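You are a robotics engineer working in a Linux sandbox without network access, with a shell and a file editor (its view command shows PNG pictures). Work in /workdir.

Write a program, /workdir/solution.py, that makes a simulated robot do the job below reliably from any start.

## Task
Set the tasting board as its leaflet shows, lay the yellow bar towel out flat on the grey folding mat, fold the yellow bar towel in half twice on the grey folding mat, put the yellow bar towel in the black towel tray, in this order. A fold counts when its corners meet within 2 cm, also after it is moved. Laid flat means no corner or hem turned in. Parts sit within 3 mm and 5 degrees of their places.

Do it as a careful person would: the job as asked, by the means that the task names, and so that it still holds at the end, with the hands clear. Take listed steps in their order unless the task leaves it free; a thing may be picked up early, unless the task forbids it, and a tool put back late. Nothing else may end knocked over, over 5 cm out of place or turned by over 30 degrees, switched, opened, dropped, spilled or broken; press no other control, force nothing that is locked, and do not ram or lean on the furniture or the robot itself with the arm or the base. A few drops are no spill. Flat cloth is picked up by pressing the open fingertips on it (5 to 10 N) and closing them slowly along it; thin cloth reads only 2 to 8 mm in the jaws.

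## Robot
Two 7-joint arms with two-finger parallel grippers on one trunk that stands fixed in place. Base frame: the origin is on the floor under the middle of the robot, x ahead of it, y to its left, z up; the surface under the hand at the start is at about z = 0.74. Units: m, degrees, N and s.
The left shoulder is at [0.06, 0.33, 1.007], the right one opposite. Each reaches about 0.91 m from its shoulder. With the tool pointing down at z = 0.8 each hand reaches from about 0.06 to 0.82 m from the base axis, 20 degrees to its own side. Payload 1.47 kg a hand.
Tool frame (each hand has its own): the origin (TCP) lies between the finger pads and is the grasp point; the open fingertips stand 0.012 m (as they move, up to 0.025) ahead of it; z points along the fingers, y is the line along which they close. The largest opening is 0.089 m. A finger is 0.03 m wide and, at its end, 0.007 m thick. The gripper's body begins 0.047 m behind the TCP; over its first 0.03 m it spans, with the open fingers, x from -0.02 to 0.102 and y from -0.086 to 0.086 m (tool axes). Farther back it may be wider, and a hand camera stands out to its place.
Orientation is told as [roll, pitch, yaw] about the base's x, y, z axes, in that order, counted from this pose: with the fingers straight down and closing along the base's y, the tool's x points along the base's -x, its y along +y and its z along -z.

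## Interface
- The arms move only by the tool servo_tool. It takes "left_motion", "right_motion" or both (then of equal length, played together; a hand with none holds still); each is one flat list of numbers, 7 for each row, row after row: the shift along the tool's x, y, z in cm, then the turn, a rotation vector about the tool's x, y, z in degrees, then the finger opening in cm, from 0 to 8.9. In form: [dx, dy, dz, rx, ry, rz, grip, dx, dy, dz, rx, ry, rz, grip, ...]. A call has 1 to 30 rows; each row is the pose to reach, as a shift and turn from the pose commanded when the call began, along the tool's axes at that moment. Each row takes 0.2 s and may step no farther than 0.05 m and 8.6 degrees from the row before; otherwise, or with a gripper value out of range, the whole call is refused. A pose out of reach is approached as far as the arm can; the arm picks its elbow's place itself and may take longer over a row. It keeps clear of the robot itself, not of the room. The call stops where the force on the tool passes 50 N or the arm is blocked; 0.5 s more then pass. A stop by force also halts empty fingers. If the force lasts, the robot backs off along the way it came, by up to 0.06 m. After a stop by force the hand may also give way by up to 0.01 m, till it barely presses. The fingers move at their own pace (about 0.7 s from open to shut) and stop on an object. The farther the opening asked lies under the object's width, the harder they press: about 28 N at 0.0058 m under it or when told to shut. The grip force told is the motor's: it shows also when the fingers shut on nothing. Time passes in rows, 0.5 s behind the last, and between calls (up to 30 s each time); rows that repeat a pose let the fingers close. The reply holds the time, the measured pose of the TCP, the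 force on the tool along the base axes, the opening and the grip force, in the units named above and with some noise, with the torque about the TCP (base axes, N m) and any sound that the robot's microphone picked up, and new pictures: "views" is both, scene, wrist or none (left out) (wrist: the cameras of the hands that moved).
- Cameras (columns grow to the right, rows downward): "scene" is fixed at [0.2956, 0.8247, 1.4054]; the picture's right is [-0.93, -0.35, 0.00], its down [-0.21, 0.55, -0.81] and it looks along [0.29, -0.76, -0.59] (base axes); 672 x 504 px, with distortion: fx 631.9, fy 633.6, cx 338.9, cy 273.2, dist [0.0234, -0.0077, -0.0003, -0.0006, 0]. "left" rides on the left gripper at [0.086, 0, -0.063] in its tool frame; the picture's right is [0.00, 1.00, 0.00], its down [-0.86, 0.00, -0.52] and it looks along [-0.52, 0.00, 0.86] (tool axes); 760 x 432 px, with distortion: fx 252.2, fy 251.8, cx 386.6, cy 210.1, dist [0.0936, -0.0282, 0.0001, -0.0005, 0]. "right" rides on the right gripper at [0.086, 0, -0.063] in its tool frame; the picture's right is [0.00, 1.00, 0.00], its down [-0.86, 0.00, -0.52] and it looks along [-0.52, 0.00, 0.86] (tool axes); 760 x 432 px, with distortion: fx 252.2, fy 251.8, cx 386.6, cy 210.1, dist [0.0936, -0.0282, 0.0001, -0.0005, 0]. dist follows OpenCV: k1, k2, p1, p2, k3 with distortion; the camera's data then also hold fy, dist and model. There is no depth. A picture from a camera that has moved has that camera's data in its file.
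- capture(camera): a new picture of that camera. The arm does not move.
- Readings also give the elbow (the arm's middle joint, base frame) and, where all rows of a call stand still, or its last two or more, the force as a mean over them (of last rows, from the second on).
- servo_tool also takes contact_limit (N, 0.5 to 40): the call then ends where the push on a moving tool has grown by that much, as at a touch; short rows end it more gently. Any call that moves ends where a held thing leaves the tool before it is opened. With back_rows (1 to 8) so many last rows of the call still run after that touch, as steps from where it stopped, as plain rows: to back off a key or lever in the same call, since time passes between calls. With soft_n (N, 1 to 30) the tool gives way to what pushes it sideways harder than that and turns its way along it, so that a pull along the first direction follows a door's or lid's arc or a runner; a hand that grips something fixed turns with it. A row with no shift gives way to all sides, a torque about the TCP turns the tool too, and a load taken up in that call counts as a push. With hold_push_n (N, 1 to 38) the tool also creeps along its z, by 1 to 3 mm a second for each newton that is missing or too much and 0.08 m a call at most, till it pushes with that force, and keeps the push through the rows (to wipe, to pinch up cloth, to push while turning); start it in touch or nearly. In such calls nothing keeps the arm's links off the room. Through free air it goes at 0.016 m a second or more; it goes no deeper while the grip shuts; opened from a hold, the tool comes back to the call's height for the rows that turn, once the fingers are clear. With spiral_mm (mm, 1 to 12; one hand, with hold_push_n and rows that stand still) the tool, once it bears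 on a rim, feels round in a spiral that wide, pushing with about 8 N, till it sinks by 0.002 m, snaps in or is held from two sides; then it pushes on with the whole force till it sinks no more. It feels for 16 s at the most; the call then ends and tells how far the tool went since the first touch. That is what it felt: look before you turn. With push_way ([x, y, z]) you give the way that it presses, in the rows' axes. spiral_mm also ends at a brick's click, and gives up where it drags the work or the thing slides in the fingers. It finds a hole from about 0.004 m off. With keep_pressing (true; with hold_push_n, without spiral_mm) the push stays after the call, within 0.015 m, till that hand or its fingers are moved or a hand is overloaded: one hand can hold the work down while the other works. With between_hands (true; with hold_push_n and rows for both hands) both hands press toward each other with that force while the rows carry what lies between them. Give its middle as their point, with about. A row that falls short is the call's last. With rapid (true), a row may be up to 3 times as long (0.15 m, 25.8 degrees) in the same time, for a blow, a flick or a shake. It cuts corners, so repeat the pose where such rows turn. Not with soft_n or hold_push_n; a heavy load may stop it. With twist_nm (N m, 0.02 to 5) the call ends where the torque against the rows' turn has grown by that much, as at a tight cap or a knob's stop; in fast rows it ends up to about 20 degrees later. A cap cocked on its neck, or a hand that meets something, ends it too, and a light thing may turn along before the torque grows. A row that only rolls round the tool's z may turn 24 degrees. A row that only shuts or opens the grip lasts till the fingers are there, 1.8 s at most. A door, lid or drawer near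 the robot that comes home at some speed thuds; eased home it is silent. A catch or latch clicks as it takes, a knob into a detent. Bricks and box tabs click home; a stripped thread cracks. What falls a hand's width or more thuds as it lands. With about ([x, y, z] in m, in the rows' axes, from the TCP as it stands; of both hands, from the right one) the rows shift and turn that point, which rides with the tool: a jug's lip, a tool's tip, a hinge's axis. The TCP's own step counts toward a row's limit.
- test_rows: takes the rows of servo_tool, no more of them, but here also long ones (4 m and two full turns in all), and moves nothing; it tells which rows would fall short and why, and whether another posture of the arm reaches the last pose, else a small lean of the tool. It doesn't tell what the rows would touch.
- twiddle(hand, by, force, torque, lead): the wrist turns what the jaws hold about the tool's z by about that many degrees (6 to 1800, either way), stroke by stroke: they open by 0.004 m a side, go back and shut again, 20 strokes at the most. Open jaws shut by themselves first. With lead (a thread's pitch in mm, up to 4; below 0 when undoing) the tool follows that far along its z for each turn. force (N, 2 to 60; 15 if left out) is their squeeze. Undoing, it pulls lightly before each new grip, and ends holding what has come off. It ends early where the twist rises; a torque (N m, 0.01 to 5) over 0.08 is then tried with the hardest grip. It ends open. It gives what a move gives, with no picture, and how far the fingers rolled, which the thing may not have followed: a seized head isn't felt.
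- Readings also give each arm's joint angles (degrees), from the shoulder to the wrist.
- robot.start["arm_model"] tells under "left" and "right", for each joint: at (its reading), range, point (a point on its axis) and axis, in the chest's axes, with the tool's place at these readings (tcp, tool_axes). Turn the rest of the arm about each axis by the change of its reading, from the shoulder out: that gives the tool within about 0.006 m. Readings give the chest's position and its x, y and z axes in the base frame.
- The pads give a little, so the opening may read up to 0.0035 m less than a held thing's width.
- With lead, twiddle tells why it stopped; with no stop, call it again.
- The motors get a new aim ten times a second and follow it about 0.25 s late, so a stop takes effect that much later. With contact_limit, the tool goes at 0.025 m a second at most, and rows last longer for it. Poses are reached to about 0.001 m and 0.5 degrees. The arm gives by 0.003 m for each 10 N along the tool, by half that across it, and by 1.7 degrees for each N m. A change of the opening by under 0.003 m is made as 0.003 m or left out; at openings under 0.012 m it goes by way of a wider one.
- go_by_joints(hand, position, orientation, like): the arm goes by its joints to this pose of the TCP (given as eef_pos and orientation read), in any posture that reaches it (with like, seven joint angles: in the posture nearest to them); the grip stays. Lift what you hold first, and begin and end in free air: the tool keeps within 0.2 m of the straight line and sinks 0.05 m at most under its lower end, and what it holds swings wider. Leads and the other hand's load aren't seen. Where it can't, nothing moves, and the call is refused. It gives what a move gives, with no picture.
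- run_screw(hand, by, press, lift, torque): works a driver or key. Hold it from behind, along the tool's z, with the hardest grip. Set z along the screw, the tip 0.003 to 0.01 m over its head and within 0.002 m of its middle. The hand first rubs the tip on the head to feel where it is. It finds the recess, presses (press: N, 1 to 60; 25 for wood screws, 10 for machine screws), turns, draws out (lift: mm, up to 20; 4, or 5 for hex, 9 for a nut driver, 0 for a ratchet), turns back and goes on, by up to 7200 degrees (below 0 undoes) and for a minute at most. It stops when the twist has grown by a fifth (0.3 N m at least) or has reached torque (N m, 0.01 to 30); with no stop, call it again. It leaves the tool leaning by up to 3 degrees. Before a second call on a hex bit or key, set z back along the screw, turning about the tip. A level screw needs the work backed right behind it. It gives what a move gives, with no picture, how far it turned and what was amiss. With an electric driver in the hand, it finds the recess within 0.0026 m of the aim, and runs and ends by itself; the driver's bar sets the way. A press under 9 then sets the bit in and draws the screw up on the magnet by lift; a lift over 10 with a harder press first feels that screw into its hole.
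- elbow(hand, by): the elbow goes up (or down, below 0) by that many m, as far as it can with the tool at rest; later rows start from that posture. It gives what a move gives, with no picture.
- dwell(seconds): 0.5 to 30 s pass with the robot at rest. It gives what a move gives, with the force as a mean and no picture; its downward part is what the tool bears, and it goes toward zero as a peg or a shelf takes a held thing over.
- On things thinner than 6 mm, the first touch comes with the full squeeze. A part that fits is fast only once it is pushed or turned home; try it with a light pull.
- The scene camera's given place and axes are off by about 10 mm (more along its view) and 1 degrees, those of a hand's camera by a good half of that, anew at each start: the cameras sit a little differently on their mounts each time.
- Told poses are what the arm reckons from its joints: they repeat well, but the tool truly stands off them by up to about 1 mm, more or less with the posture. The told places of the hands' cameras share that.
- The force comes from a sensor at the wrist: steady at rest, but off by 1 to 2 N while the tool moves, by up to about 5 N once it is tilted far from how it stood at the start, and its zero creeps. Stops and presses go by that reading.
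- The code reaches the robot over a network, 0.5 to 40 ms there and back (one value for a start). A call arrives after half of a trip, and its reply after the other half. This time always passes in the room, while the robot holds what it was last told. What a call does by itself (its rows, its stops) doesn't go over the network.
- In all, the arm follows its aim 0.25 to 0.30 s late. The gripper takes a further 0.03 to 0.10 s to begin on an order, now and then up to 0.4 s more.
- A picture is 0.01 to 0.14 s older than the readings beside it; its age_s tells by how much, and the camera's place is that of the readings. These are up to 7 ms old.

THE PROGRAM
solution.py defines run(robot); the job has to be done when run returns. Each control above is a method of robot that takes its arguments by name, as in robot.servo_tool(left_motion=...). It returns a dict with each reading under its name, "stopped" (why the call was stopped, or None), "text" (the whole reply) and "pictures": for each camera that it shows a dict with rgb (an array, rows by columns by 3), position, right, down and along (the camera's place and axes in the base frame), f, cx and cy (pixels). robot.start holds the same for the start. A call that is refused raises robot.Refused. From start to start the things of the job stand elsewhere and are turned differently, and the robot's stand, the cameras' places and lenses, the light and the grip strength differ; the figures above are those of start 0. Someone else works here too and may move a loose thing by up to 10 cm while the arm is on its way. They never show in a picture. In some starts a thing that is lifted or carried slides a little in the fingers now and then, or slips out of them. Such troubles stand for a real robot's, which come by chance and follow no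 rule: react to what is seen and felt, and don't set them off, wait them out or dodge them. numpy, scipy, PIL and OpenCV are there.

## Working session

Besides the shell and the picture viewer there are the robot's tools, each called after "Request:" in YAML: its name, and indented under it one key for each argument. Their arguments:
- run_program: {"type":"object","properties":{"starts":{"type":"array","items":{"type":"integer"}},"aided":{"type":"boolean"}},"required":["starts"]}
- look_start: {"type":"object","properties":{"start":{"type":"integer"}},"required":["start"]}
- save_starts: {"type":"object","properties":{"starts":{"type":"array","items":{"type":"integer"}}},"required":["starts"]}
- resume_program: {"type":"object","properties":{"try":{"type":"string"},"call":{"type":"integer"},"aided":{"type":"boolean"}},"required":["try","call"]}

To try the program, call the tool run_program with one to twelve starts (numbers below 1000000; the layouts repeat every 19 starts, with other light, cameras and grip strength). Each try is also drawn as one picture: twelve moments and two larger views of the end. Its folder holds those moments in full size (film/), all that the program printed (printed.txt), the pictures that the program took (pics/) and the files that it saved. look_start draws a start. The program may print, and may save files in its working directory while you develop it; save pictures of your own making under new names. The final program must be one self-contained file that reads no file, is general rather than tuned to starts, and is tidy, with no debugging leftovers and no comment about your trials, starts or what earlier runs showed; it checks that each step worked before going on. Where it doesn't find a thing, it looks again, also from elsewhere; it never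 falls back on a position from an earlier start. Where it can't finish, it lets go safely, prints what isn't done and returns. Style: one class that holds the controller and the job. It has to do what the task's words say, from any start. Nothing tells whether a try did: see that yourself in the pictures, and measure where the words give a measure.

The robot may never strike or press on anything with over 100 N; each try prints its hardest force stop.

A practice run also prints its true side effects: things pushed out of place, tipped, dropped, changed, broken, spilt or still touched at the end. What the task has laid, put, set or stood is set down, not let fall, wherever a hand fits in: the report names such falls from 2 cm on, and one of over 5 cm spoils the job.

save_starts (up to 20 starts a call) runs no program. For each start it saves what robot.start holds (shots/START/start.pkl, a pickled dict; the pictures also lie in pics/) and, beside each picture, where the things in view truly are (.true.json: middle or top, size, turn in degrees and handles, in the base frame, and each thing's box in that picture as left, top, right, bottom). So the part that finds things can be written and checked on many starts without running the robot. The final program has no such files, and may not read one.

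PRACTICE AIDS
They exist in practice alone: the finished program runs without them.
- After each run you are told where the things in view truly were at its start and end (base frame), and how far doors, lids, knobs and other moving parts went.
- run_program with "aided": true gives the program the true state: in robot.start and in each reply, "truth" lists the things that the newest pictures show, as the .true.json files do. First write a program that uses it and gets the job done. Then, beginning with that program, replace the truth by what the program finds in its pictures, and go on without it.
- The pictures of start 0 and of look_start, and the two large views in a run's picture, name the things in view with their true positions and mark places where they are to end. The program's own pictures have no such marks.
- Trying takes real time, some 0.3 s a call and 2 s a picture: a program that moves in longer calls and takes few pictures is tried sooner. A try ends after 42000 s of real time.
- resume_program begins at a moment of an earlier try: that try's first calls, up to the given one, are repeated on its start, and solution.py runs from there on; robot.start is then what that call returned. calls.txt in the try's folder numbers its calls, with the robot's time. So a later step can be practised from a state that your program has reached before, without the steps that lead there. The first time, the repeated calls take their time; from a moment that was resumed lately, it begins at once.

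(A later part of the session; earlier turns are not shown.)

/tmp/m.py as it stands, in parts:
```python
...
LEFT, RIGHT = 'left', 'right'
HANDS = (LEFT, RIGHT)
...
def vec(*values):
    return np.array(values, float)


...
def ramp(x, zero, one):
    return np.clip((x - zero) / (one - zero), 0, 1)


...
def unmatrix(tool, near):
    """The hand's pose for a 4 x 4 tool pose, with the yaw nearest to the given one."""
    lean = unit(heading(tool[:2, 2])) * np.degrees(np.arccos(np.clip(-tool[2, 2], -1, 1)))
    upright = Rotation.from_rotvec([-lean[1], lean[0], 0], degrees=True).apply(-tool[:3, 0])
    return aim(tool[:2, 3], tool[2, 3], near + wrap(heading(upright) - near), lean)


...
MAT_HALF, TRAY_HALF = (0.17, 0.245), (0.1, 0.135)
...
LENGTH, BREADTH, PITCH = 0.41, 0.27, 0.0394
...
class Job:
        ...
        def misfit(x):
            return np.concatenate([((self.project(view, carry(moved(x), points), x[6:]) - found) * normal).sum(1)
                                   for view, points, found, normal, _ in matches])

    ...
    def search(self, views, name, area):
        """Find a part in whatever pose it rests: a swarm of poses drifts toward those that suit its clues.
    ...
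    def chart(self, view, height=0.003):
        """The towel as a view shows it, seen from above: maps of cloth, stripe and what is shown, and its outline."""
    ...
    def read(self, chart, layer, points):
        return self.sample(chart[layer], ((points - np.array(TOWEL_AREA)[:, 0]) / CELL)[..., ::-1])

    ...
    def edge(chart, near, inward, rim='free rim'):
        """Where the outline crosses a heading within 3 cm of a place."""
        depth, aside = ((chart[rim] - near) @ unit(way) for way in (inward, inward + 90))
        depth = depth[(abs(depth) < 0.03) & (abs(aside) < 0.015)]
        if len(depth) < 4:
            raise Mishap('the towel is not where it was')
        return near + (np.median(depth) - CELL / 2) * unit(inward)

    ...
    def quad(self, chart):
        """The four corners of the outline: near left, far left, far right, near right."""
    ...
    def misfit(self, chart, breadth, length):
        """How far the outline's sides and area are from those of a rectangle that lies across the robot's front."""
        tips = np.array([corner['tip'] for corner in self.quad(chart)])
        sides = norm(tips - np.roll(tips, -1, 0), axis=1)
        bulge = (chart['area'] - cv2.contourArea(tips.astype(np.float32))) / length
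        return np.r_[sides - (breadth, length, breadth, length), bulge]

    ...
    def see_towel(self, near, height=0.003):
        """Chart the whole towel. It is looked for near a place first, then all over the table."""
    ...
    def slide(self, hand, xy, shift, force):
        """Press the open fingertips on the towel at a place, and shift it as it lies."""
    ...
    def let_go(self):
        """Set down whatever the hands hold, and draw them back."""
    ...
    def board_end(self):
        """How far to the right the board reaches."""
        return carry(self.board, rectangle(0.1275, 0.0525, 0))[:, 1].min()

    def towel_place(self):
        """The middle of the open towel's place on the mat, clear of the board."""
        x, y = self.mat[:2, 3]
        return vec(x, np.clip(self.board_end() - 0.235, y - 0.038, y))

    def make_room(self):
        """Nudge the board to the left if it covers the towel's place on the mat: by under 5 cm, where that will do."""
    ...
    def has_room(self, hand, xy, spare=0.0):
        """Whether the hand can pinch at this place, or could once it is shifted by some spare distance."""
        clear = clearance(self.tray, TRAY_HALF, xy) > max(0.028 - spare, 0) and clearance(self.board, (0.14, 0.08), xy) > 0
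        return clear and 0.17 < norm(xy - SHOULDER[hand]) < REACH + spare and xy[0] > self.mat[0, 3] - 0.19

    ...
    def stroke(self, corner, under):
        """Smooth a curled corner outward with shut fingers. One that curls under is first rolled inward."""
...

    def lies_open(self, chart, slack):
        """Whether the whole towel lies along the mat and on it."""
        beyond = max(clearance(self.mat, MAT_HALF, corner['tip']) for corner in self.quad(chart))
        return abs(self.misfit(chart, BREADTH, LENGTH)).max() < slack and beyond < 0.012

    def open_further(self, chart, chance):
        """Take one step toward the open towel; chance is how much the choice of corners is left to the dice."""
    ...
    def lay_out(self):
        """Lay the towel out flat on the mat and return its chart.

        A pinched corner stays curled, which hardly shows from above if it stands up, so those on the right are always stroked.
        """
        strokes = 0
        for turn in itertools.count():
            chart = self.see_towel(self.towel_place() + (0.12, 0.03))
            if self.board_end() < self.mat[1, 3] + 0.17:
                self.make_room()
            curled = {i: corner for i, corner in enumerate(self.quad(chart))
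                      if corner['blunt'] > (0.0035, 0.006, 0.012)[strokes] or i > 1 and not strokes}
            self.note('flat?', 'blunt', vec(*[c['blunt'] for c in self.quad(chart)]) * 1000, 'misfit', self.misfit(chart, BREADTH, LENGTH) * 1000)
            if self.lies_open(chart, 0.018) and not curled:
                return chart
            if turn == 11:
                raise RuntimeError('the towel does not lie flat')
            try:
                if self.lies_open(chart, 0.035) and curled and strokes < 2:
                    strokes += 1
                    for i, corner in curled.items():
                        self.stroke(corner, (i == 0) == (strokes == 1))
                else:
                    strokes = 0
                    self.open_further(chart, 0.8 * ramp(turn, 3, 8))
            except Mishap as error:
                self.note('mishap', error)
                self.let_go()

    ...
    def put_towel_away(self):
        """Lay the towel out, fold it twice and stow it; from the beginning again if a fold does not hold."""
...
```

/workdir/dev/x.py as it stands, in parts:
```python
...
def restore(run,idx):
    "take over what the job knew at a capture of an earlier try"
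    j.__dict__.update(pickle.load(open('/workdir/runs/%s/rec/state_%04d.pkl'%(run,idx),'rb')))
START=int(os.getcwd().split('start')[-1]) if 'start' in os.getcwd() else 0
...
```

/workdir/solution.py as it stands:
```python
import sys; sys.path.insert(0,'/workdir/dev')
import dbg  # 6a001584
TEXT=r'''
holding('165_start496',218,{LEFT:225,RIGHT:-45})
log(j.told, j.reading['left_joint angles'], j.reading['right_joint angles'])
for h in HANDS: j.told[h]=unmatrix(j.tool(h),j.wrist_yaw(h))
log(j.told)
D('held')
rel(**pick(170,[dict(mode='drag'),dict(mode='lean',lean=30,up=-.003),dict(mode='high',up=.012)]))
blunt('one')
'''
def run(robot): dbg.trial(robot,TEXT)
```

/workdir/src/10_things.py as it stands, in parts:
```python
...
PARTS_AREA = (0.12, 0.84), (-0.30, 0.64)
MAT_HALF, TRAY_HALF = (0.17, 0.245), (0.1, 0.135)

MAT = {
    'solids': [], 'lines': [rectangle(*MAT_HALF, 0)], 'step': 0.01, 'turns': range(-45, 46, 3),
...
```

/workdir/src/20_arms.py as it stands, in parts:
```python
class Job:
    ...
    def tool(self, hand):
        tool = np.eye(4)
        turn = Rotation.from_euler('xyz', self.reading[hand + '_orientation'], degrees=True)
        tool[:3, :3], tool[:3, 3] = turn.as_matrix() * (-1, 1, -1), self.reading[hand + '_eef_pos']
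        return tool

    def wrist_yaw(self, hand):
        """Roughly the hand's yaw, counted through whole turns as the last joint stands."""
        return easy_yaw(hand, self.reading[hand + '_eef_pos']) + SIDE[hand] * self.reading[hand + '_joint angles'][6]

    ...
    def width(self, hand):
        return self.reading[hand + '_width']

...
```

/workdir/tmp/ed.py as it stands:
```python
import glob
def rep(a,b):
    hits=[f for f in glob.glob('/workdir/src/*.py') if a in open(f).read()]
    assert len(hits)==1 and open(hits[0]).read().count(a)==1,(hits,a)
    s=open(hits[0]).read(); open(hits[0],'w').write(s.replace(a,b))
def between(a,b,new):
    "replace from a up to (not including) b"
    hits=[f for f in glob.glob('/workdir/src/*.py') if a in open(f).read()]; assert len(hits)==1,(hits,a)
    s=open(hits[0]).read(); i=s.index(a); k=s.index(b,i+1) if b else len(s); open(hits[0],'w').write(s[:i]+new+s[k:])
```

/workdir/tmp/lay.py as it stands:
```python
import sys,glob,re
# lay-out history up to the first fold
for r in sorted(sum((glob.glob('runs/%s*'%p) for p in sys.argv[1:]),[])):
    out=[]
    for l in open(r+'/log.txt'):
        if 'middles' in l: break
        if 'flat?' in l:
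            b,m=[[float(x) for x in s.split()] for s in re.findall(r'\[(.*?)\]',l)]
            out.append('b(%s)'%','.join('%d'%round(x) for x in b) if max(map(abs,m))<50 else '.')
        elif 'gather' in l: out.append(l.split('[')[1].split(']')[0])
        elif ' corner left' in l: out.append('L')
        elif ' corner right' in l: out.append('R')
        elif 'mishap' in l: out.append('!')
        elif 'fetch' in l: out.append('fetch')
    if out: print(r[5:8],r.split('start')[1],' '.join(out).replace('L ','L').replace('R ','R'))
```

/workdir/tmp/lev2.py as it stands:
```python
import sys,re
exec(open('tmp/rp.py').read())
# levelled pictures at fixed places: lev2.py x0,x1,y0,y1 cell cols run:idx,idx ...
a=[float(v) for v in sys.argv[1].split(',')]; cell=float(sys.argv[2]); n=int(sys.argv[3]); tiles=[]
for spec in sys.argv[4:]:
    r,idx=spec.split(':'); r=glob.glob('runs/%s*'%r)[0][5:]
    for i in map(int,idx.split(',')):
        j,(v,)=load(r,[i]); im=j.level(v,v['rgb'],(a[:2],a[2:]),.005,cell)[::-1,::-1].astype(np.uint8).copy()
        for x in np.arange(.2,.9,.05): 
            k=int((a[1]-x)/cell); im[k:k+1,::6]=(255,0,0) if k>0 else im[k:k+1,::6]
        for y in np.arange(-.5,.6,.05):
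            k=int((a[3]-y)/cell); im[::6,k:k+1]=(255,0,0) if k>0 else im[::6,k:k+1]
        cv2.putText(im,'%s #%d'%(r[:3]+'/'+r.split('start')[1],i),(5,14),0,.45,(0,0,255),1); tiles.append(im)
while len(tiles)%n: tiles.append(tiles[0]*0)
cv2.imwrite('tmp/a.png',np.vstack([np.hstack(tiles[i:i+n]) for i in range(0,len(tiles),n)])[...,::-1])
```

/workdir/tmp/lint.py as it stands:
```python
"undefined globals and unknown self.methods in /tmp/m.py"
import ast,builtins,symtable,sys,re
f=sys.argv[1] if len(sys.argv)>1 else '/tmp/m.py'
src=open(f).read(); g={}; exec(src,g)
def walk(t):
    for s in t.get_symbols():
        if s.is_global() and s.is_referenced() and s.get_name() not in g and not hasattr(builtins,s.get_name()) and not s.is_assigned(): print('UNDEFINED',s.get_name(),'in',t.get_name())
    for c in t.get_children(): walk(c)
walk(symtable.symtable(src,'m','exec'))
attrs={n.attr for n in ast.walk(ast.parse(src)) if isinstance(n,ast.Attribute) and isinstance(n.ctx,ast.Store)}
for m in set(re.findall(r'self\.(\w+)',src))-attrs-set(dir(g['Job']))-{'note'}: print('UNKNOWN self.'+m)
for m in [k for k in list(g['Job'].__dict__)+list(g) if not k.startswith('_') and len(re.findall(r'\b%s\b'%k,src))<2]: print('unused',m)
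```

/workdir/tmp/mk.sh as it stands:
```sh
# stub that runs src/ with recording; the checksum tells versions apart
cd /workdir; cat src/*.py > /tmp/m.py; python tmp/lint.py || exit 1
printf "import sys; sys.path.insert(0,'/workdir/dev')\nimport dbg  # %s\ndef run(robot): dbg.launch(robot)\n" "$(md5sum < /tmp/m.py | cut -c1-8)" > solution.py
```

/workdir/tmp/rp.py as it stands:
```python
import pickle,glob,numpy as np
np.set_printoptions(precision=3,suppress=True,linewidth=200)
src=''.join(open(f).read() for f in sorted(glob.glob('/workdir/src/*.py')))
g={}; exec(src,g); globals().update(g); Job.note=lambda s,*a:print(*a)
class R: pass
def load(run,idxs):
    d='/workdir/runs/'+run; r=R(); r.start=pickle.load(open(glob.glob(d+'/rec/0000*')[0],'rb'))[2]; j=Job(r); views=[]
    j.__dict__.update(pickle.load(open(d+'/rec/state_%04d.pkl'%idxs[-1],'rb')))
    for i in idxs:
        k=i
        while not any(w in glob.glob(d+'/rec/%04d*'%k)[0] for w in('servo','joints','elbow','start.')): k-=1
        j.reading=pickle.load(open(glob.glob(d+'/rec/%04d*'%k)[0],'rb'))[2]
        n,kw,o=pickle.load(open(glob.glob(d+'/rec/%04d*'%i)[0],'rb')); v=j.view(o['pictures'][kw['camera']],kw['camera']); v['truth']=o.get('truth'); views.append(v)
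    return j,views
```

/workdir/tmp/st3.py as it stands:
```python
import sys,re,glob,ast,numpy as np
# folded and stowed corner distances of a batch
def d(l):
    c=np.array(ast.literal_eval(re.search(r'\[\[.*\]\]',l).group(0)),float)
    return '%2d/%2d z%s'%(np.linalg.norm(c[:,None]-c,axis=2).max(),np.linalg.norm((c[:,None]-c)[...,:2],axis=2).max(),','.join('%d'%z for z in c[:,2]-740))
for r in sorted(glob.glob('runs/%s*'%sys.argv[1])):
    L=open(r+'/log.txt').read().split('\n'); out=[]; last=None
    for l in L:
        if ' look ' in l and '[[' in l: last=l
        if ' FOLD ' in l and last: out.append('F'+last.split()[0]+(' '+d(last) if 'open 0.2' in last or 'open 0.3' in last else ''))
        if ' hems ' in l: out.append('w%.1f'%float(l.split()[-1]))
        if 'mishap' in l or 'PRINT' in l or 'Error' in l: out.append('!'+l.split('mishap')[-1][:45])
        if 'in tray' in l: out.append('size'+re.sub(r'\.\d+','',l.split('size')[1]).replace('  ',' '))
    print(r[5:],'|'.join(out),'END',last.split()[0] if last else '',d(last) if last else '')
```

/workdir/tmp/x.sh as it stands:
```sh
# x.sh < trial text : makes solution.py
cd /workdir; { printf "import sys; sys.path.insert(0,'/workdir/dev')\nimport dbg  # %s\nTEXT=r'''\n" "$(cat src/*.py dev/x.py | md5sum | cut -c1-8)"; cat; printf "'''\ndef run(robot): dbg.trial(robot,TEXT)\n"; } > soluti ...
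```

```bash
cd /workdir; for r in runs/17[012]*; do echo $r; grep -v " look \|^{" $r/log.txt | cut -c1-170; done
```

```text
runs/170_start496
#1 D held [[313, -387, 749], [547, -393, 753], [553, 3, 741], [319, -30, 751]] top 777 hand [312. -56. 774.]
P 170 {'mode': 'drag'}
#5 D open [[325, -391, 751], [543, -394, 753], [551, 4, 741], [327, -32, 748]] top 771 hand [325. -70. 766.]
#7 D back [[297, -415, 747], [546, -394, 753], [552, 4, 741], [307, -9, 742]] top 760 hand [301. -46. 766.]
#9 D released [[294, -414, 746], [546, -394, 753], [552, 4, 741], [307, -9, 743]] top 760 hand [302. -46. 845.]
BLUNT one [19.698  2.728  6.971 -0.101] [-32.413 -14.434  -3.267   4.746  26.088] tip [0.315 0.   ]
runs/171_start496
#1 D held [[313, -387, 749], [547, -393, 753], [553, 3, 741], [319, -30, 751]] top 776 hand [312. -56. 774.]
P 171 {'mode': 'lean', 'lean': 30, 'up': -0.003}
#4 D open [[289, -408, 743], [543, -394, 753], [551, 3, 741], [315, -29, 741]] top 755 hand [304. -48. 779.]
#6 D released [[289, -408, 743], [543, -394, 753], [551, 3, 741], [315, -29, 741]] top 755 hand [305. -49. 859.]
BLUNT one [15.455  2.728  9.096  2.728] [-38.516 -15.947  -2.104  -3.601  28.028] tip [0.321 0.   ]
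runs/172_start496
#1 D held [[313, -387, 749], [547, -393, 753], [553, 3, 741], [319, -30, 751]] top 776 hand [312. -56. 774.]
P 172 {'mode': 'high', 'up': 0.012}
#5 D released [[286, -410, 741], [545, -393, 753], [550, 4, 741], [314, -33, 741]] top 757 hand [294. -38. 866.]
BLUNT one [14.042  2.728  8.385  2.728] [-41.059 -14.291   1.989  -1.263  27.63 ] tip [0.322 0.   ]
```

```bash
cd /workdir; python tmp/lev2.py 0.24,0.42,-0.14,0.04 0.0006 5 165_start496:232 170:12 171:9 172:8 && cp tmp/a.png tmp/b.png && python tmp/lev2.py 0.53,0.71,-0.16,0.02 0.0006 5 165_start496:208,218 && python -c "
import cv2,numpy as np
a=cv2.imread('tmp/a.png');b=cv2.imread('tmp/b.png');cv2.imwrite('tmp/a.png',np.vstack([b,a])[:,:1200])"
```

```text
Traceback (most recent call last):
  File "<string>", line 3, in <module>
    a=cv2.imread('tmp/a.png');b=cv2.imread('tmp/b.png');cv2.imwrite('tmp/a.png',np.vstack([b,a])[:,:1200])
                                                                                ~~~~~~~~~^^^^^^^
ValueError: all the input array dimensions except for the concatenation axis must match exactly, but along dimension 1, the array at index 0 has size 1505 and the array at index 1 has size 1500
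```

View /workdir/tmp/a.png

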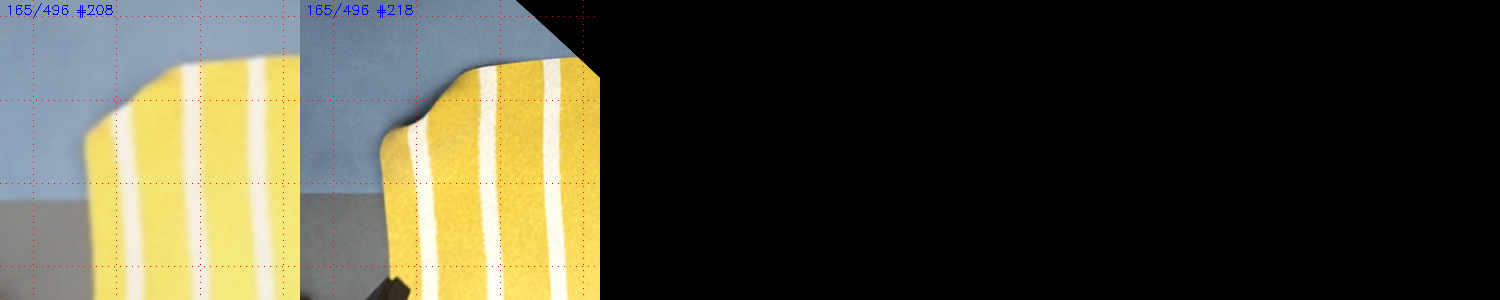

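```bash
cd /workdir; python - <<'E'
import glob,re,numpy as np
rows=[]
for r in sorted(glob.glob('runs/14[68]_*')+glob.glob('runs/154_*')+glob.glob('runs/165_*')):
    L=open(r+'/log.txt').read().split('\n'); F=[]; idx=None
    for k,l in enumerate(L):
        if ' look ' in l: idx=l.split()[0][1:]; last=l
        if 'flat?' in l:
            b=np.array(re.search(r'blunt \[(.*?)\]',l).group(1).split(),float); m=np.array(re.search(r'misfit \[(.*?)\]',l).group(1).split(),float)
            F.append((b,m,idx,k,last))
    for a,c in zip(F,F[1:]):
        if a[1][0]>80 and abs(c[1]).max()<60:
            t=[l for l in L[a[3]:c[3]] if 'taut' in l]; close=[l.split()[0][1:] for l in L[a[3]:c[3]] if 'look left' in l]
            rows.append((round(a[0][1]),round(c[0][0]),r[5:].replace('_start','/'),a[2],close[:1],t[0].split()[2] if t else '')); break
for x in sorted(rows): print(*x,end=' | ')
E
```

```text
-2 1 148/473 222 ['232'] 0.368 | -2 2 154/477 204 ['214'] 0.374 | -2 3 154/478 209 ['219'] 0.374 | -2 3 165/494 216 ['226'] 0.38 | -2 7 154/476 251 ['261'] 0.386 | -2 7 165/500 210 ['220'] 0.368 | -2 8 165/499 272 ['282'] 0.38 | -2 9 165/502 230 ['240'] 0.386 | -2 11 154/489 245 ['255'] 0.368 | -2 12 148/461 232 ['242'] 0.374 | -2 13 146/459 59 ['69'] 0.38 | -2 13 148/451 212 ['222'] 0.368 | -2 16 146/455 69 ['79'] 0.368 | -2 20 146/448 72 ['82'] 0.38 | -2 20 148/457 222 ['232'] 0.38 | -2 20 154/486 225 ['235'] 0.38 | -2 20 165/491 205 ['215'] 0.38 | -2 21 165/492 214 ['224'] 0.38 | -2 23 154/480 219 ['229'] 0.368 | -1 3 148/463 204 ['214'] 0.374 | -1 3 154/475 231 ['241'] 0.368 | -1 5 154/479 209 ['219'] 0.368 | -1 6 146/458 60 ['70'] 0.38 | -1 6 154/490 232 ['242'] 0.386 | -1 8 146/450 64 ['74'] 0.368 | -1 8 146/452 75 ['85'] 0.368 | -1 8 148/466 214 ['224'] 0.374 | -1 8 165/495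 227 ['237'] 0.38 | -1 10 165/498 211 ['229'] 0.368 | -1 11 165/501 201 ['211'] 0.368 | -1 12 146/456 75 ['85'] 0.368 | 0 2 146/457 74 ['84'] 0.38 | 0 3 148/462 211 ['221'] 0.368 | 0 5 146/453 61 ['71'] 0.374 | 0 6 146/449 61 ['71'] 0.374 | 0 6 146/451 66 ['76'] 0.398 | 0 6 148/465 233 ['243'] 0.368 | 0 6 148/469 209 ['219'] 0.38 | 0 7 146/454 71 ['81'] 0.368 | 0 8 165/497 243 ['253'] 0.374 | 0 10 154/474 215 ['225'] 0.374 | 0 11 154/481 212 ['222'] 0.368 | 0 12 148/464 227 ['237'] 0.368 | 0 23 154/468 206 ['216'] 0.368 | 1 9 165/493 216 ['226'] 0.374 | 11 22 148/460 229 ['239'] 0.368 | 28 24 165/496 208 ['218'] 0.334 | 
```

```bash
cd /workdir/tmp && python - <<'E'
from ed import *
rep("MAT_HALF, TRAY_HALF = (0.17, 0.245), (0.1, 0.135)\n","MAT_HALF, TRAY_HALF = (0.17, 0.245), (0.1, 0.135)\nMAT_TO_EDGE = 0.19      # From the middle of the mat to the table's front edge.\n")
rep("xy[0] > self.mat[0, 3] - 0.19","xy[0] > self.mat[0, 3] - MAT_TO_EDGE")
rep("    def lies_open(self, chart, slack):",'''    def unfurl(self, chart, corner):
        """Slide the near hem over the table's edge and back, which opens a corner of it that is folded under."""
        xy = vec(corner['tip'][0] + 0.7 * corner['blunt'] + 0.07, chart['middle'][1])
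        brink = vec(self.mat[0, 3] - MAT_TO_EDGE + 0.045, self.towel_place()[1])
        self.slide(RIGHT, xy, brink - xy, 4)
        self.slide(RIGHT, brink + (0.08, 0), vec(1.4 * corner['blunt'] + 0.08, 0), 4)

    def lies_open(self, chart, slack):''')
rep("""                if self.lies_open(chart, 0.035) and curled and strokes < 2:
                    strokes += 1
                    for i, corner in curled.items():
                        self.stroke(corner, (i == 0) == (strokes == 1))
""","""                if self.lies_open(chart, 0.045) and curled and strokes < 2:
                    strokes += 1
                    for i, corner in curled.items():
                        if strokes == 2 and i in (0, 3) and corner['blunt'] > 0.014:
                            self.unfurl(chart, corner)
                            break
                        self.stroke(corner, (i == 0) == (strokes == 1))
""")
E
cd /workdir; grep -n "flat?" -B1 runs/148_start460/log.txt | cut -c1-120 | sed -n '7,16p'; sh tmp/mk.sh; sh tmp/x.sh <<'E'
restore(*{496:('165_start496',232),460:('148_start460',239)}[START])
for h in HANDS: j.told[h]=unmatrix(j.tool(h),j.wrist_yaw(h)); j.grip[h]=j.width(h)
j.laid_corners=[]
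j.put_towel_away()
E
```

```text
108-#229 look right [[297,-16,741],[311,-276,751],[706,-271,743],[689,-17,741]] top 751 open 0.99 d 260 254 392 395 481 
109:  t382 flat? blunt [ 3.442 11.212  2.727  5.555] misfit [ 125.168 -151.686  126.881 -137.202   17.088]
--
120-#255 look right [[332,-397,757],[590,-392,751],[600,8,743],[353,-15,743]] top 757 open 0.99 d 258 248 382 400 485 44
121:  t435 flat? blunt [21.827  2.726  6.274  2.726] misfit [-28.677  -9.638   0.851   4.971  20.095]
--
123-#274 look right [[327,-393,741],[594,-380,750],[586,24,743],[332,3,741]] top 750 open 1.0 d 267 254 396 404 490 464
124:  t481 flat? blunt [18.282  0.614  1.313  2.028] misfit [-11.769  -4.924   0.187  -5.789  15.07 ]
--
126-#285 look right [[327,-393,741],[594,-380,750],[586,24,743],[331,4,741]] top 750 open 1.0 d 267 255 397 404 490 465
```

Request:
resume_program:
  try: "165_start496"
  call: 232
  aided: true

```text
start 496: the program ran to its end; ended at 656 s after 113 calls; force stops 0; side effects: none; picture: runs/173_start496/film.png
truly, at the start (base frame, m): tasting board middle [0.488, 0.146, 0.752], turned -96.0 degrees; orange tasting cup middle [0.368, 0.069, 0.766], turned -131.0 degrees; orange name sign middle [0.263, 0.222, 0.78], turned -123.0 degrees; green tasting cup middle [0.342, 0.333, 0.766], turned 78.0 degrees; green name sign middle [0.269, 0.316, 0.78], turned -75.0 degrees; purple tasting cup middle [0.342, 0.199, 0.766], turned -59.0 degrees; purple name sign middle [0.36, 0.393, 0.78], turned 179.0 degrees; cocoa shaker middle [0.28, 0.079, 0.769], turned 144.0 degrees; yellow bar towel middle [0.654, -0.14, 0.744], its own corners [[0.624, 0.05, 0.741], [0.678, -0.093, 0.743], [0.664, -0.226, 0.744], [0.616, -0.016, 0.742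]], 44% lying open; grey folding mat top [0.42, -0.2, 0.74], turned 90.0 degrees; black towel tray inside top [0.67, 0.255, 0.744], turned 90.0 degrees; black towel tray middle [0.67, 0.255, 0.752], turned -90.0 degrees
truly, at the end (base frame, m): tasting board middle [0.488, 0.146, 0.752], turned -96.0 degrees; orange tasting cup middle [0.479, 0.236, 0.778], turned 173.0 degrees; orange name sign middle [0.534, 0.23, 0.789], turned 83.0 degrees; green tasting cup middle [0.472, 0.171, 0.778], turned -18.0 degrees; green name sign middle [0.527, 0.165, 0.789], turned -96.0 degrees; purple tasting cup middle [0.466, 0.105, 0.778], turned -135.0 degrees; purple name sign middle [0.52, 0.099, 0.789], turned 84.0 degrees; cocoa shaker middle [0.505, 0.039, 0.781], turned 98.0 degrees; yellow bar towel middle [0.671, 0.252, 0.75], its own corners [[0.735, 0.353, 0.754], [0.734, 0.345, 0.747], [0.733, 0.35, 0.745], [0.727, 0.346, 0.745]], 26% lying open; grey folding mat top [0.42, -0.2, 0.74], turned 90.0 degrees; black towel tray inside top [0.67, 0.255, 0.744], turned 90.0 degrees; orange t-shirt middle [0.41, -0.605, 0.749], its own corners (two of the hem, then the upper outer ends) [[0.438, -0.589, 0.748], [0.516, -0.511, 0.755], [0.49, -0.829, 0.741], [0.511, -0.538, 0.748]], the middle of its top edge [0.534, -0.574, 0.742], 46% lying open; black towel tray middle [0.67, 0.255, 0.752], turned -90.0 degrees; leaflet middle [0.93, 0.199, 0.873], turned -88.0 degrees
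```

```bash
cd /workdir; python tmp/st3.py 173; python tmp/lay.py 173; grep "flat?" -B1 runs/173*/log.txt | cut -c1-140 | grep -v "^--" | head -n 16
```

```text
173_start496 F#59|F#90  7/ 7 z5,4,3,1|size [145 215] 282|w7.6|size [146. 214.] 285 END #113 13/10 z14,7,5,5
173 496 b(13,4,8,3) b(18,3,0,3) b(8,1,1,1)
#4 look right [[290,-409,742],[547,-393,753],[553,3,741],[316,-30,741]] top 755 open 0.99 d 257 239 379 396 488 430
  t383 flat? blunt [12.627  4.142  8.385  2.728] misfit [-37.365 -14.326   0.356  -1.662  27.41 ]
#28 look right [[290,-410,741],[556,-399,752],[547,10,741],[304,-23,741]] top 752 open 1.0 d 266 245 387 409 492 452
  t442 flat? blunt [18.282  2.727 -0.101  2.727] misfit [-35.995   0.005  -0.104   4.345  22.197]
#44 look right [[266,-426,741],[535,-425,752],[528,-14,741],[265,-34,750]] top 752 open 1.0 d 269 263 392 411 488 475
  t474 flat? blunt [8.384 1.313 1.313 1.313] misfit [ -2.696  -0.049   3.335 -17.1    11.276]
```

```bash
cd /workdir/tmp && python - <<'E'
from ed import *
between("        strokes = 0\n        for turn in itertools.count():",None,'''        strokes = slides = 0
        for turn in itertools.count():
            chart = self.see_towel(self.towel_place() + (0.12, 0.03))
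            if self.board_end() < self.mat[1, 3] + 0.17:
                self.make_room()
            corners = self.quad(chart)
            curled = {i: corner for i, corner in enumerate(corners)
                      if corner['blunt'] > (0.0035, 0.006, 0.012)[strokes] or i > 1 and not strokes}
            flap = max(corners[0], corners[3], key=lambda corner: corner['blunt'])
            self.note('flat?', 'blunt', vec(*[c['blunt'] for c in self.quad(chart)]) * 1000, 'misfit', self.misfit(chart, BREADTH, LENGTH) * 1000)
            if self.lies_open(chart, 0.018) and not curled:
                return chart
            if turn == 14:
                raise RuntimeError('the towel does not lie flat')
            try:
                if not curled or strokes == 2 or not self.lies_open(chart, 0.045):
                    strokes = slides = 0
                    self.open_further(chart, 0.8 * ramp(turn, 3, 8))
                elif slides < strokes and flap['blunt'] > 0.014:
                    slides += 1
                    self.unfurl(chart, flap)
                else:
                    strokes += 1
                    for i, corner in curled.items():
                        self.stroke(corner, (i == 0) == (strokes == 1))
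            except Mishap as error:
                self.note('mishap', error)
                self.let_go()
''')
E
cd /workdir; sh tmp/mk.sh; sh tmp/x.sh <<'E'
restore(*{496:('165_start496',232),460:('148_start460',255)}[START])
for h in HANDS: j.told[h]=unmatrix(j.tool(h),j.wrist_yaw(h)); j.grip[h]=j.width(h)
j.laid_corners=[]
j.put_towel_away()
E
```

```text
(no output)
```

Request:
resume_program:
  try: "148_start460"
  call: 255
  aided: true

```text
start 460: the program ran to its end; ended at 699 s after 106 calls; force stops 0; side effects: none; picture: runs/174_start460/film.png
truly, at the start (base frame, m): tasting board middle [0.545, 0.254, 0.752], turned -91.0 degrees; orange tasting cup middle [0.428, 0.137, 0.766], turned 104.0 degrees; orange name sign middle [0.338, 0.277, 0.78], turned -70.0 degrees; green tasting cup middle [0.415, 0.376, 0.766], turned -69.0 degrees; green name sign middle [0.43, 0.064, 0.78], turned -18.0 degrees; purple tasting cup middle [0.448, 0.215, 0.766], turned 86.0 degrees; purple name sign middle [0.389, 0.292, 0.78], turned 67.0 degrees; cocoa shaker middle [0.351, 0.099, 0.769], turned -8.0 degrees; yellow bar towel middle [0.739, -0.107, 0.744], its own corners [[0.697, 0.081, 0.741], [0.76, -0.061, 0.743], [0.753, -0.193, 0.744], [0.694, 0.014, 0.742]], 44% lying open; grey folding mat top [0.47, -0.2, 0.74], turned 90.0 degrees; black towel tray inside top [0.72, 0.255, 0.744], turned 90.0 degrees; black towel tray middle [0.72, 0.255, 0.752], turned -90.0 degrees
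truly, at the end (base frame, m): tasting board middle [0.545, 0.254, 0.752], turned -91.0 degrees; orange tasting cup middle [0.528, 0.342, 0.778], turned -156.0 degrees; orange name sign middle [0.582, 0.342, 0.789], turned 89.0 degrees; green tasting cup middle [0.527, 0.277, 0.778], turned -169.0 degrees; green name sign middle [0.582, 0.276, 0.789], turned -91.0 degrees; purple tasting cup middle [0.526, 0.211, 0.778], turned 15.0 degrees; purple name sign middle [0.581, 0.21, 0.789], turned -91.0 degrees; cocoa shaker middle [0.572, 0.148, 0.781], turned -58.0 degrees; yellow bar towel middle [0.728, 0.259, 0.749], its own corners [[0.784, 0.361, 0.751], [0.785, 0.353, 0.747], [0.786, 0.361, 0.745], [0.773, 0.361, 0.745]], 26% lying open; grey folding mat top [0.47, -0.2, 0.74], turned 90.0 degrees; black towel tray inside top [0.72, 0.255, 0.744], turned 90.0 degrees; black towel tray middle [0.72, 0.255, 0.752], turned -90.0 degrees; orange t-shirt middle [0.46, -0.605, 0.749], its own corners (two of the hem, then the upper outer ends) [[0.488, -0.59, 0.748], [0.566, -0.511, 0.755], [0.54, -0.83, 0.741], [0.561, -0.538, 0.748]], the middle of its top edge [0.584, -0.575, 0.742], 46% lying open
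```

```bash
cd /workdir; python tmp/st3.py 174; python tmp/lay.py 174; grep "flat?" -B1 runs/174*/log.txt | cut -c1-140 | grep -v "^--" | head -n 16; cp -r src src_bak_174; cat src/30_see.py
```

```text
174_start460 F#53|F#82 11/11 z9,6,7,6|size [144 214] 288|w5.2|size [146 212] 290 END #106 14/14 z11,7,5,5
174 460 b(22,3,6,3) b(17,0,3,3) b(5,1,3,3)
#4 look right [[332,-397,757],[590,-392,751],[600,8,743],[353,-15,743]] top 757 open 0.99 d 258 248 382 400 485 445
  t440 flat? blunt [21.827  2.726  6.274  2.726] misfit [-26.561 -10.372   1.81    2.896  19.362]
#23 look right [[325,-392,741],[592,-382,750],[589,22,743],[334,5,741]] top 750 open 1.0 d 267 255 397 404 491 465
  t485 flat? blunt [16.87  -0.101  2.728  2.728] misfit [-9.464 -5.927  0.503 -4.686 14.586]
#39 look right [[339,-409,741],[608,-402,749],[598,6,743],[329,-12,741]] top 750 open 0.99 d 269 269 397 408 489 479
  t516 flat? blunt [4.859 1.312 2.726 3.421] misfit [ -3.388  -2.144   2.403 -13.341  10.69 ]
    # ------------------------------------------------------------------ pictures

    def look(self, camera):
        return self.view(self.robot.capture(camera=camera)['pictures'][camera], camera)

    def view(self, picture, camera):
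        """A picture with its camera's data and colour maps. The grey fingers tell the camera's colour cast."""
        view = dict(picture, camera=camera, tool=self.tool(camera), width=self.width(camera))
        view['axes'] = np.array([picture['right'], picture['down'], picture['along']])
        view['free'] = ~self.shadow(view, [(self.fingers(view['width']), view['tool'])])
        image = cv2.GaussianBlur(picture['rgb'].astype(np.float32), (0, 0), 0.7)
        self.greys[camera].append(np.median(image[ndimage.binary_erosion(~view['free'], iterations=10)], 0) + 1)
        cast = np.median([grey / grey.mean() for grey in self.greys[camera]], 0) / FINGER_COLOUR
        view['image'] = image / np.float32(cast / cast.mean()) ** 0.8
        hue, sat, _ = cv2.split(cv2.cvtColor(view['image'] / 255, cv2.COLOR_RGB2HSV))
        value = image.max(2) / 255
        hue -= 8 * ramp(value, 0.92, 1) * (hue < 36)    # Glare turns orange toward yellow.
        for name, (middle, spread, least) in HUES.items():
            view[name] = ramp(abs(wrap(hue - middle)), 1.5 * spread, spread) * ramp(sat, least / 2, least)
        view['white'] = ramp(sat, 0.24, 0.12) * ramp(value, 0.2, 0.35)
        weakest = view['image'].min(2)
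        view['pale'] = view['white'] * ramp(weakest / np.percentile(weakest, 99.8), 0.4, 0.9)
        red, _, blue = cv2.split(view['image'])
        cool = (blue - red) / (blue + red + 30)
        view['blue'] = ramp(cool - np.percentile(cool, 90), -0.11, -0.05)
        view['dark'] = ramp(value / np.percentile(value, 70), 0.9, 0.4)
        slopes = [cv2.Sobel(view['image'], -1, *way) for way in ((1, 0), (0, 1))]
        view['edge'] = ramp(norm(np.dstack(slopes), axis=2) / 8, 3, 15)
        return view

    @staticmethod
    def fingers(width):
        tip = tip_length(width)
        return {'solids': [np.array([(x, side * (width / 2 + y), tip - back)
                                     for back, thick in ((0, 0.007), (0.04, 0.02), (0.075, 0.04))
                                     for x in (-0.015, 0.015) for y in (0, thick)]) for side in (1, -1)]}

    def project(self, view, points, mount=None):
        """Pixels of points of the base frame; mount is the camera's offset from its told place."""
        mount = self.mount[view['camera']] if mount is None else mount
        seen = (np.asarray(points) - view['position']) @ view['axes'].T - mount[3:]
        seen = seen @ cv2.Rodrigues(mount[:3])[0]
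        depth = np.maximum(seen[..., 2], 1e-3)
        x, y = seen[..., 0] / depth, seen[..., 1] / depth
        k1, k2, p1, p2, _ = view['dist']
        r2 = np.minimum(x * x + y * y, 3.2)
        gain = 1 + k1 * r2 + k2 * r2 * r2
        return np.stack([view['f'] * (x * gain + 2 * p1 * x * y + p2 * (r2 + 2 * x * x)) + view['cx'],
                         view['fy'] * (y * gain + p1 * (r2 + 2 * y * y) + 2 * p2 * x * y) + view['cy']], -1)

    @staticmethod
    def sample(image, pixels):
        pixels = np.atleast_2d(pixels).astype(np.float32)
        flat = pixels.ndim == 2
        values = cv2.remap(image.astype(np.float32, copy=False), pixels[None] if flat else pixels,
                           None, cv2.INTER_LINEAR)
        return values[0] if flat else values

    def shadow(self, view, things, margin=3):
        """Mask of the pixels that the given (shape, pose) pairs cover."""
        mask = np.zeros(view['rgb'].shape[:2], np.uint8)
        for shape, pose in things:
            for solid in shape['solids']:
                pixels = np.clip(self.project(view, carry(pose, solid)), -5000, 5000)
                cv2.fillConvexPoly(mask, cv2.convexHull(pixels.round().astype(np.int32)), 1)
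        return cv2.dilate(mask, np.ones((2 * margin + 1,) * 2, np.uint8)) > 0

    def outline(self, view, shape, pose):
        """Short pieces (start, end; own frame) of the edges that a shape shows in a view."""
        def pieces(line):
            counts = np.ceil(norm(np.diff(line, axis=0), axis=1) / shape['step'] + 1e-9).astype(int)
            marks = np.r_[0, np.cumsum(counts)]
            cuts = np.stack([np.interp(np.arange(marks[-1] + 1), marks, column) for column in line.T], 1)
            return np.stack([cuts[:-1], cuts[1:]], 1)

        def outside(edges, covers):
            for j in covers:
                corners = pixels[j][hulls[j]]
                sides = np.roll(corners, -1, 0) - corners
                offsets = self.project(view, carry(pose, edges.mean(1)))[:, None] - corners
                beyond = offsets[..., 0] * sides[:, 1] - offsets[..., 1] * sides[:, 0]
                edges = edges[(beyond > 0.3 * norm(sides, axis=1)).any(1)]
            return edges

        solids = shape['solids']
        pixels = [self.project(view, carry(pose, solid)).astype(np.float32) for solid in solids]
        hulls = [cv2.convexHull(corners, returnPoints=False).ravel() for corners in pixels]
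        every = range(len(solids))
        return np.concatenate(
            [outside(pieces(line), [j for j in every if solids[j][0, 2] >= line[0, 2]]) for line in shape['lines']]
            + [outside(pieces(solids[i][np.r_[hulls[i], hulls[i][0]]]), [j for j in every if j != i]) for i in every])

    def match(self, view, edges, free, reach, slide):
        """For each piece of edge the nearest edge in the picture: its pixel, normal and weight."""
        start, end = self.project(view, edges).transpose(1, 0, 2)
        middle, along = (start + end) / 2, end - start
        normal = along[:, ::-1] * (1, -1) / (norm(along, axis=1, keepdims=True) + 1e-9)
        shown = (self.sample(free, middle) > 0.99) & (norm(along, axis=1) > 0.5)
        shown &= ((middle > 4) & (middle < vec(*free.shape[::-1]) - 5)).all(1)
        if slide and shown.any():
            shifts = np.array(list(itertools.product(range(-slide, slide + 1), repeat=2)))
            spots = middle[shown] + shifts[:, None]
            step = self.sample(view['image'], spots + normal[shown]) - self.sample(view['image'], spots - normal[shown])
            middle = middle + shifts[np.minimum(norm(step, axis=-1), 40).mean(1).argmax()]
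        offsets = np.arange(-reach - 1, reach + 1.01, 0.5)
        profile = self.sample(view['image'], middle[:, None] + normal[:, None] * offsets[:, None])
        slope = norm(profile[:, 2:] - profile[:, :-2], axis=-1)
        before, here, after, offsets = slope[:, :-2], slope[:, 1:-1], slope[:, 2:], offsets[2:-2]
        peak = (here >= before) & (here >= after)
        best = np.arange(len(here)), (np.minimum(here, 30) * peak * np.exp(-(offsets / reach) ** 2)).argmax(1)
        bend = np.minimum(before[best] - 2 * here[best] + after[best], -1e-3)
        offset = offsets[best[1]] + 0.25 * (before[best] - after[best]) / bend * peak[best]
        weight = ramp(here[best], 3, 12) * peak[best]
        return (middle + normal * offset[:, None])[shown], normal[shown], weight[shown], shown

    def fit(self, views, shape, pose, slack, reaches=(4, 3, 2, 2, 1.5), slide=0, hiders=(), calibrate=False):
        """Move a shape till its edges lie on those in the views.

        slack tells how far it may go along and about its own axes (m, degrees). With calibrate, the
        camera's mount is fitted too. Returns the pose and the share of its edges that were found,
        counted in the direction that has fewest.
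        """
        def moved(x):
            step = np.eye(4)
            step[:3, :3], step[:3, 3] = cv2.Rodrigues(np.radians(x[3:6]))[0], x[:3]
            return pose @ step

        def misfit(x):
            return np.concatenate([((self.project(view, carry(moved(x), points), x[6:]) - found) * normal).sum(1)
                                   for view, points, found, normal, _ in matches])

        camera = views[0]['camera']
        frees = [view['free'] & ~self.shadow(view, hiders) for view in views]
        scale = np.r_[slack, np.full(6, 0.01 * calibrate)]
        loose = np.flatnonzero(scale)
        x = np.r_[np.zeros(6), self.mount[camera]]
        for stage, reach in enumerate(reaches):
            matches = []
            for view, free in zip(views, frees):
                edges = self.outline(view, shape, moved(x))
                *found, shown = self.match(view, carry(moved(x), edges), free, reach, slide * (stage == 0))
                matches.append((view, edges[shown].mean(1), *found))
            weight = np.concatenate([m[-1] for m in matches])
            if weight.sum() < 8:
                return pose, 0.0
            for turn in range(3):
                error = misfit(x)
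                trust = weight if slide and stage == turn == 0 else weight / (1 + (3 * error / reach) ** 2)
                slopes = np.stack([(misfit(x + 1e-3 * scale * (np.arange(12) == i)) - error) * 1e3 for i in loose], 1)
                x[loose] -= scale[loose] * np.linalg.solve(
                    slopes.T * trust @ slopes + np.eye(len(loose)),
                    slopes.T * trust @ error + x[loose] / scale[loose])
            self.mount[camera] = x[6:].copy()
        normals = np.concatenate([m[3] for m in matches])
        found = normals.T * (weight * ramp(abs(misfit(x)), 1.2, 0.6)) @ normals
        return moved(x), float(np.linalg.eigvals(np.linalg.solve(normals.T @ normals + np.eye(2), found)).real.min())

    def level(self, view, image, area, height, cell):
        """An image of a view as it falls on a level plane; rows go along x, columns along y."""
        xs, ys = (np.arange(low, high, cell) for low, high in area)
        grid = np.stack(np.broadcast_arrays(xs[:, None], ys[None], TABLE + height), -1)
        return self.sample(image, self.project(view, grid))

    def candidates(self, views, shape, colour, count):
        """The likeliest poses of a thing on the table, by the clues that all views share."""
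        area, cell = shape['area'], shape['cell']
        layers = []
        for clue, _, points in shape['clues']:
            seen, shown = (sum(self.level(view, image(view), area, points[0, 2], cell) for view in views)
                           for image in (lambda v: v[colour if clue == 'own' else clue] * v['free'],
                                         lambda v: v['free']))
            layers.append(seen / np.maximum(shown, min(3, len(views))))
        scores = []
        for turn in shape['turns']:
            score = 0
            for layer, (_, weight, points) in zip(layers, shape['clues']):
                cells = np.round(carry(frame((0, 0), turn), points)[:, :2] / cell).astype(int)
                half = abs(cells).max()
                kernel = np.zeros((2 * half + 1,) * 2, np.float32)
                np.add.at(kernel, tuple((cells + half).T), weight / len(points))
                score = score + cv2.filter2D(layer, -1, kernel)
            scores.append(score)
        best = np.max(scores, 0)
        peaks = np.argwhere((best == ndimage.maximum_filter(best, 11)) & (best > 0.1))
        peaks = sorted(map(tuple, peaks), key=lambda peak: -best[peak])[:count]
        return [(frame(np.array(area)[:, 0] + cell * vec(*peak),
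                       shape['turns'][np.argmax([score[peak] for score in scores])]), best[peak])
                for peak in peaks]


    def search(self, views, name, area):
        """Find a part in whatever pose it rests: a swarm of poses drifts toward those that suit its clues.

        Returns the pose and the share of its edges that were found.
        """
        def amount(clue, points):
            seen = sum(self.sample(layer, self.project(view, points)) for view, layer in zip(views, layers[clue]))
            return seen[..., 0] / np.maximum(seen[..., 1], 2)

        def rate(axes, feet):
            lowest = (np.vstack(shape['solids']) @ axes[:, 2].T + feet[:, 2]).min(0) - TABLE
            score = sum(weight * amount(clue, feet[:, None] + points @ axes.transpose(0, 2, 1)).mean(1)
                        for clue, weight, points in shape['body'])
            return score - 30 * np.maximum(abs(lowest - 0.01) - 0.011, 0) - 0.3 * (axes[:, 2, 2] < -0.8)

        def swarm(places):
            turns = Rotation.from_quat(self.dice.normal(size=(len(places), 4)))
            for spread in np.geomspace(1, 0.06, 14):
                kept = np.repeat(np.argsort(-rate(turns.as_matrix(), places - turns.apply(middle)))[:150], 8)
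                noise = self.dice.normal(0, spread, (len(kept), 6))
                noise[::8] = 0
                places, turns = places[kept] + 0.008 * noise[:, :3], turns[kept] * Rotation.from_rotvec(0.4 * noise[:, 3:])
            return places[0], turns[0]

        def settle(place, turn, slide=0):
            pose = np.eye(4)
            pose[:3, :3], pose[:3, 3] = turn.as_matrix(), place - turn.apply(middle)
            for slide in sorted({slide, 0}, reverse=True):
                pose, share = self.fit(views, {**shape, 'lines': []}, pose, slack, slide=slide, hiders=self.others(name))
            return rate(pose[None, :3, :3], pose[None, :3, 3])[0] * share, pose, share

        shape, colour, _ = PARTS[name]
        middle, slack = vec(0, 0, shape['height'] / 2), (0.003, 0.003, 0.003, 5, 5, 5 * (shape is SIGN))
        frees = [view['free'] & ~self.shadow(view, self.others(name), 0) for view in views]
        layers = {clue: [np.dstack([view[colour if clue == 'own' else clue] * free, free]) for view, free in zip(views, frees)]
                  for clue, _, _ in shape['body']}
        main = shape['body'][0][0]
        places = self.dice.uniform(*np.array([*area, (TABLE + 0.004, TABLE + 0.05)]).T, (300, 300, 3))
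        around = np.mean([amount(main, places + (*0.04 * unit(way), 0)) for way in range(0, 360, 90)], 0)
        places = places.reshape(-1, 3)[np.argsort((around - amount(main, places)).ravel())[:400]]
        found = []
        for _ in range(8):
            near = places[norm(places - places[0], axis=1) < 0.04]
            found.append(settle(*swarm(near[self.dice.integers(len(near), size=3000)])))
            places = places[np.argsort(norm(places - places[0], axis=1) < 0.015, kind='stable')]
        # The clues hardly tell which way a squat part lies; its edges do.
        xy = carry(max(found, key=lambda entry: entry[0])[1], middle)[:2]
        found += [settle(vec(*xy, TABLE + shape['width'] / 2), Rotation.from_euler('xz', (90, way), degrees=True), 7)
                  for way in range(0, 360, 24)]
        return max(found, key=lambda entry: entry[0])[1:]

    def find_flat(self, views, shape, least):
        """The pose of the mat or the tray, or None if less than that share of its edges shows."""
        for pose, _ in self.candidates(views, shape, None, 3):
            pose, share = self.fit(views, shape, pose, (0.01, 0.01, 0, 0, 0, 3), hiders=self.others())
            if share > least:
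                return pose
        return None

    def calibrate(self, views, shape, pose, slack):
        """Fit a camera's mount along with a shape, from several beginnings. Returns the pose and its share."""
        camera, fits = views[0]['camera'], []
        for first in (12, 5):
            self.mount[camera], moved = np.zeros(6), pose
            for slide in (first, 6, 3):
                moved, share = self.fit(views, shape, moved, slack, slide=slide, hiders=self.others(), calibrate=True)
                fits.append((moved, share, self.mount[camera]))
        pose, share, self.mount[camera] = max(fits, key=lambda fit: fit[1])
        self.note('calibrate', share, self.mount[camera] * 1000)
        return pose, share
```

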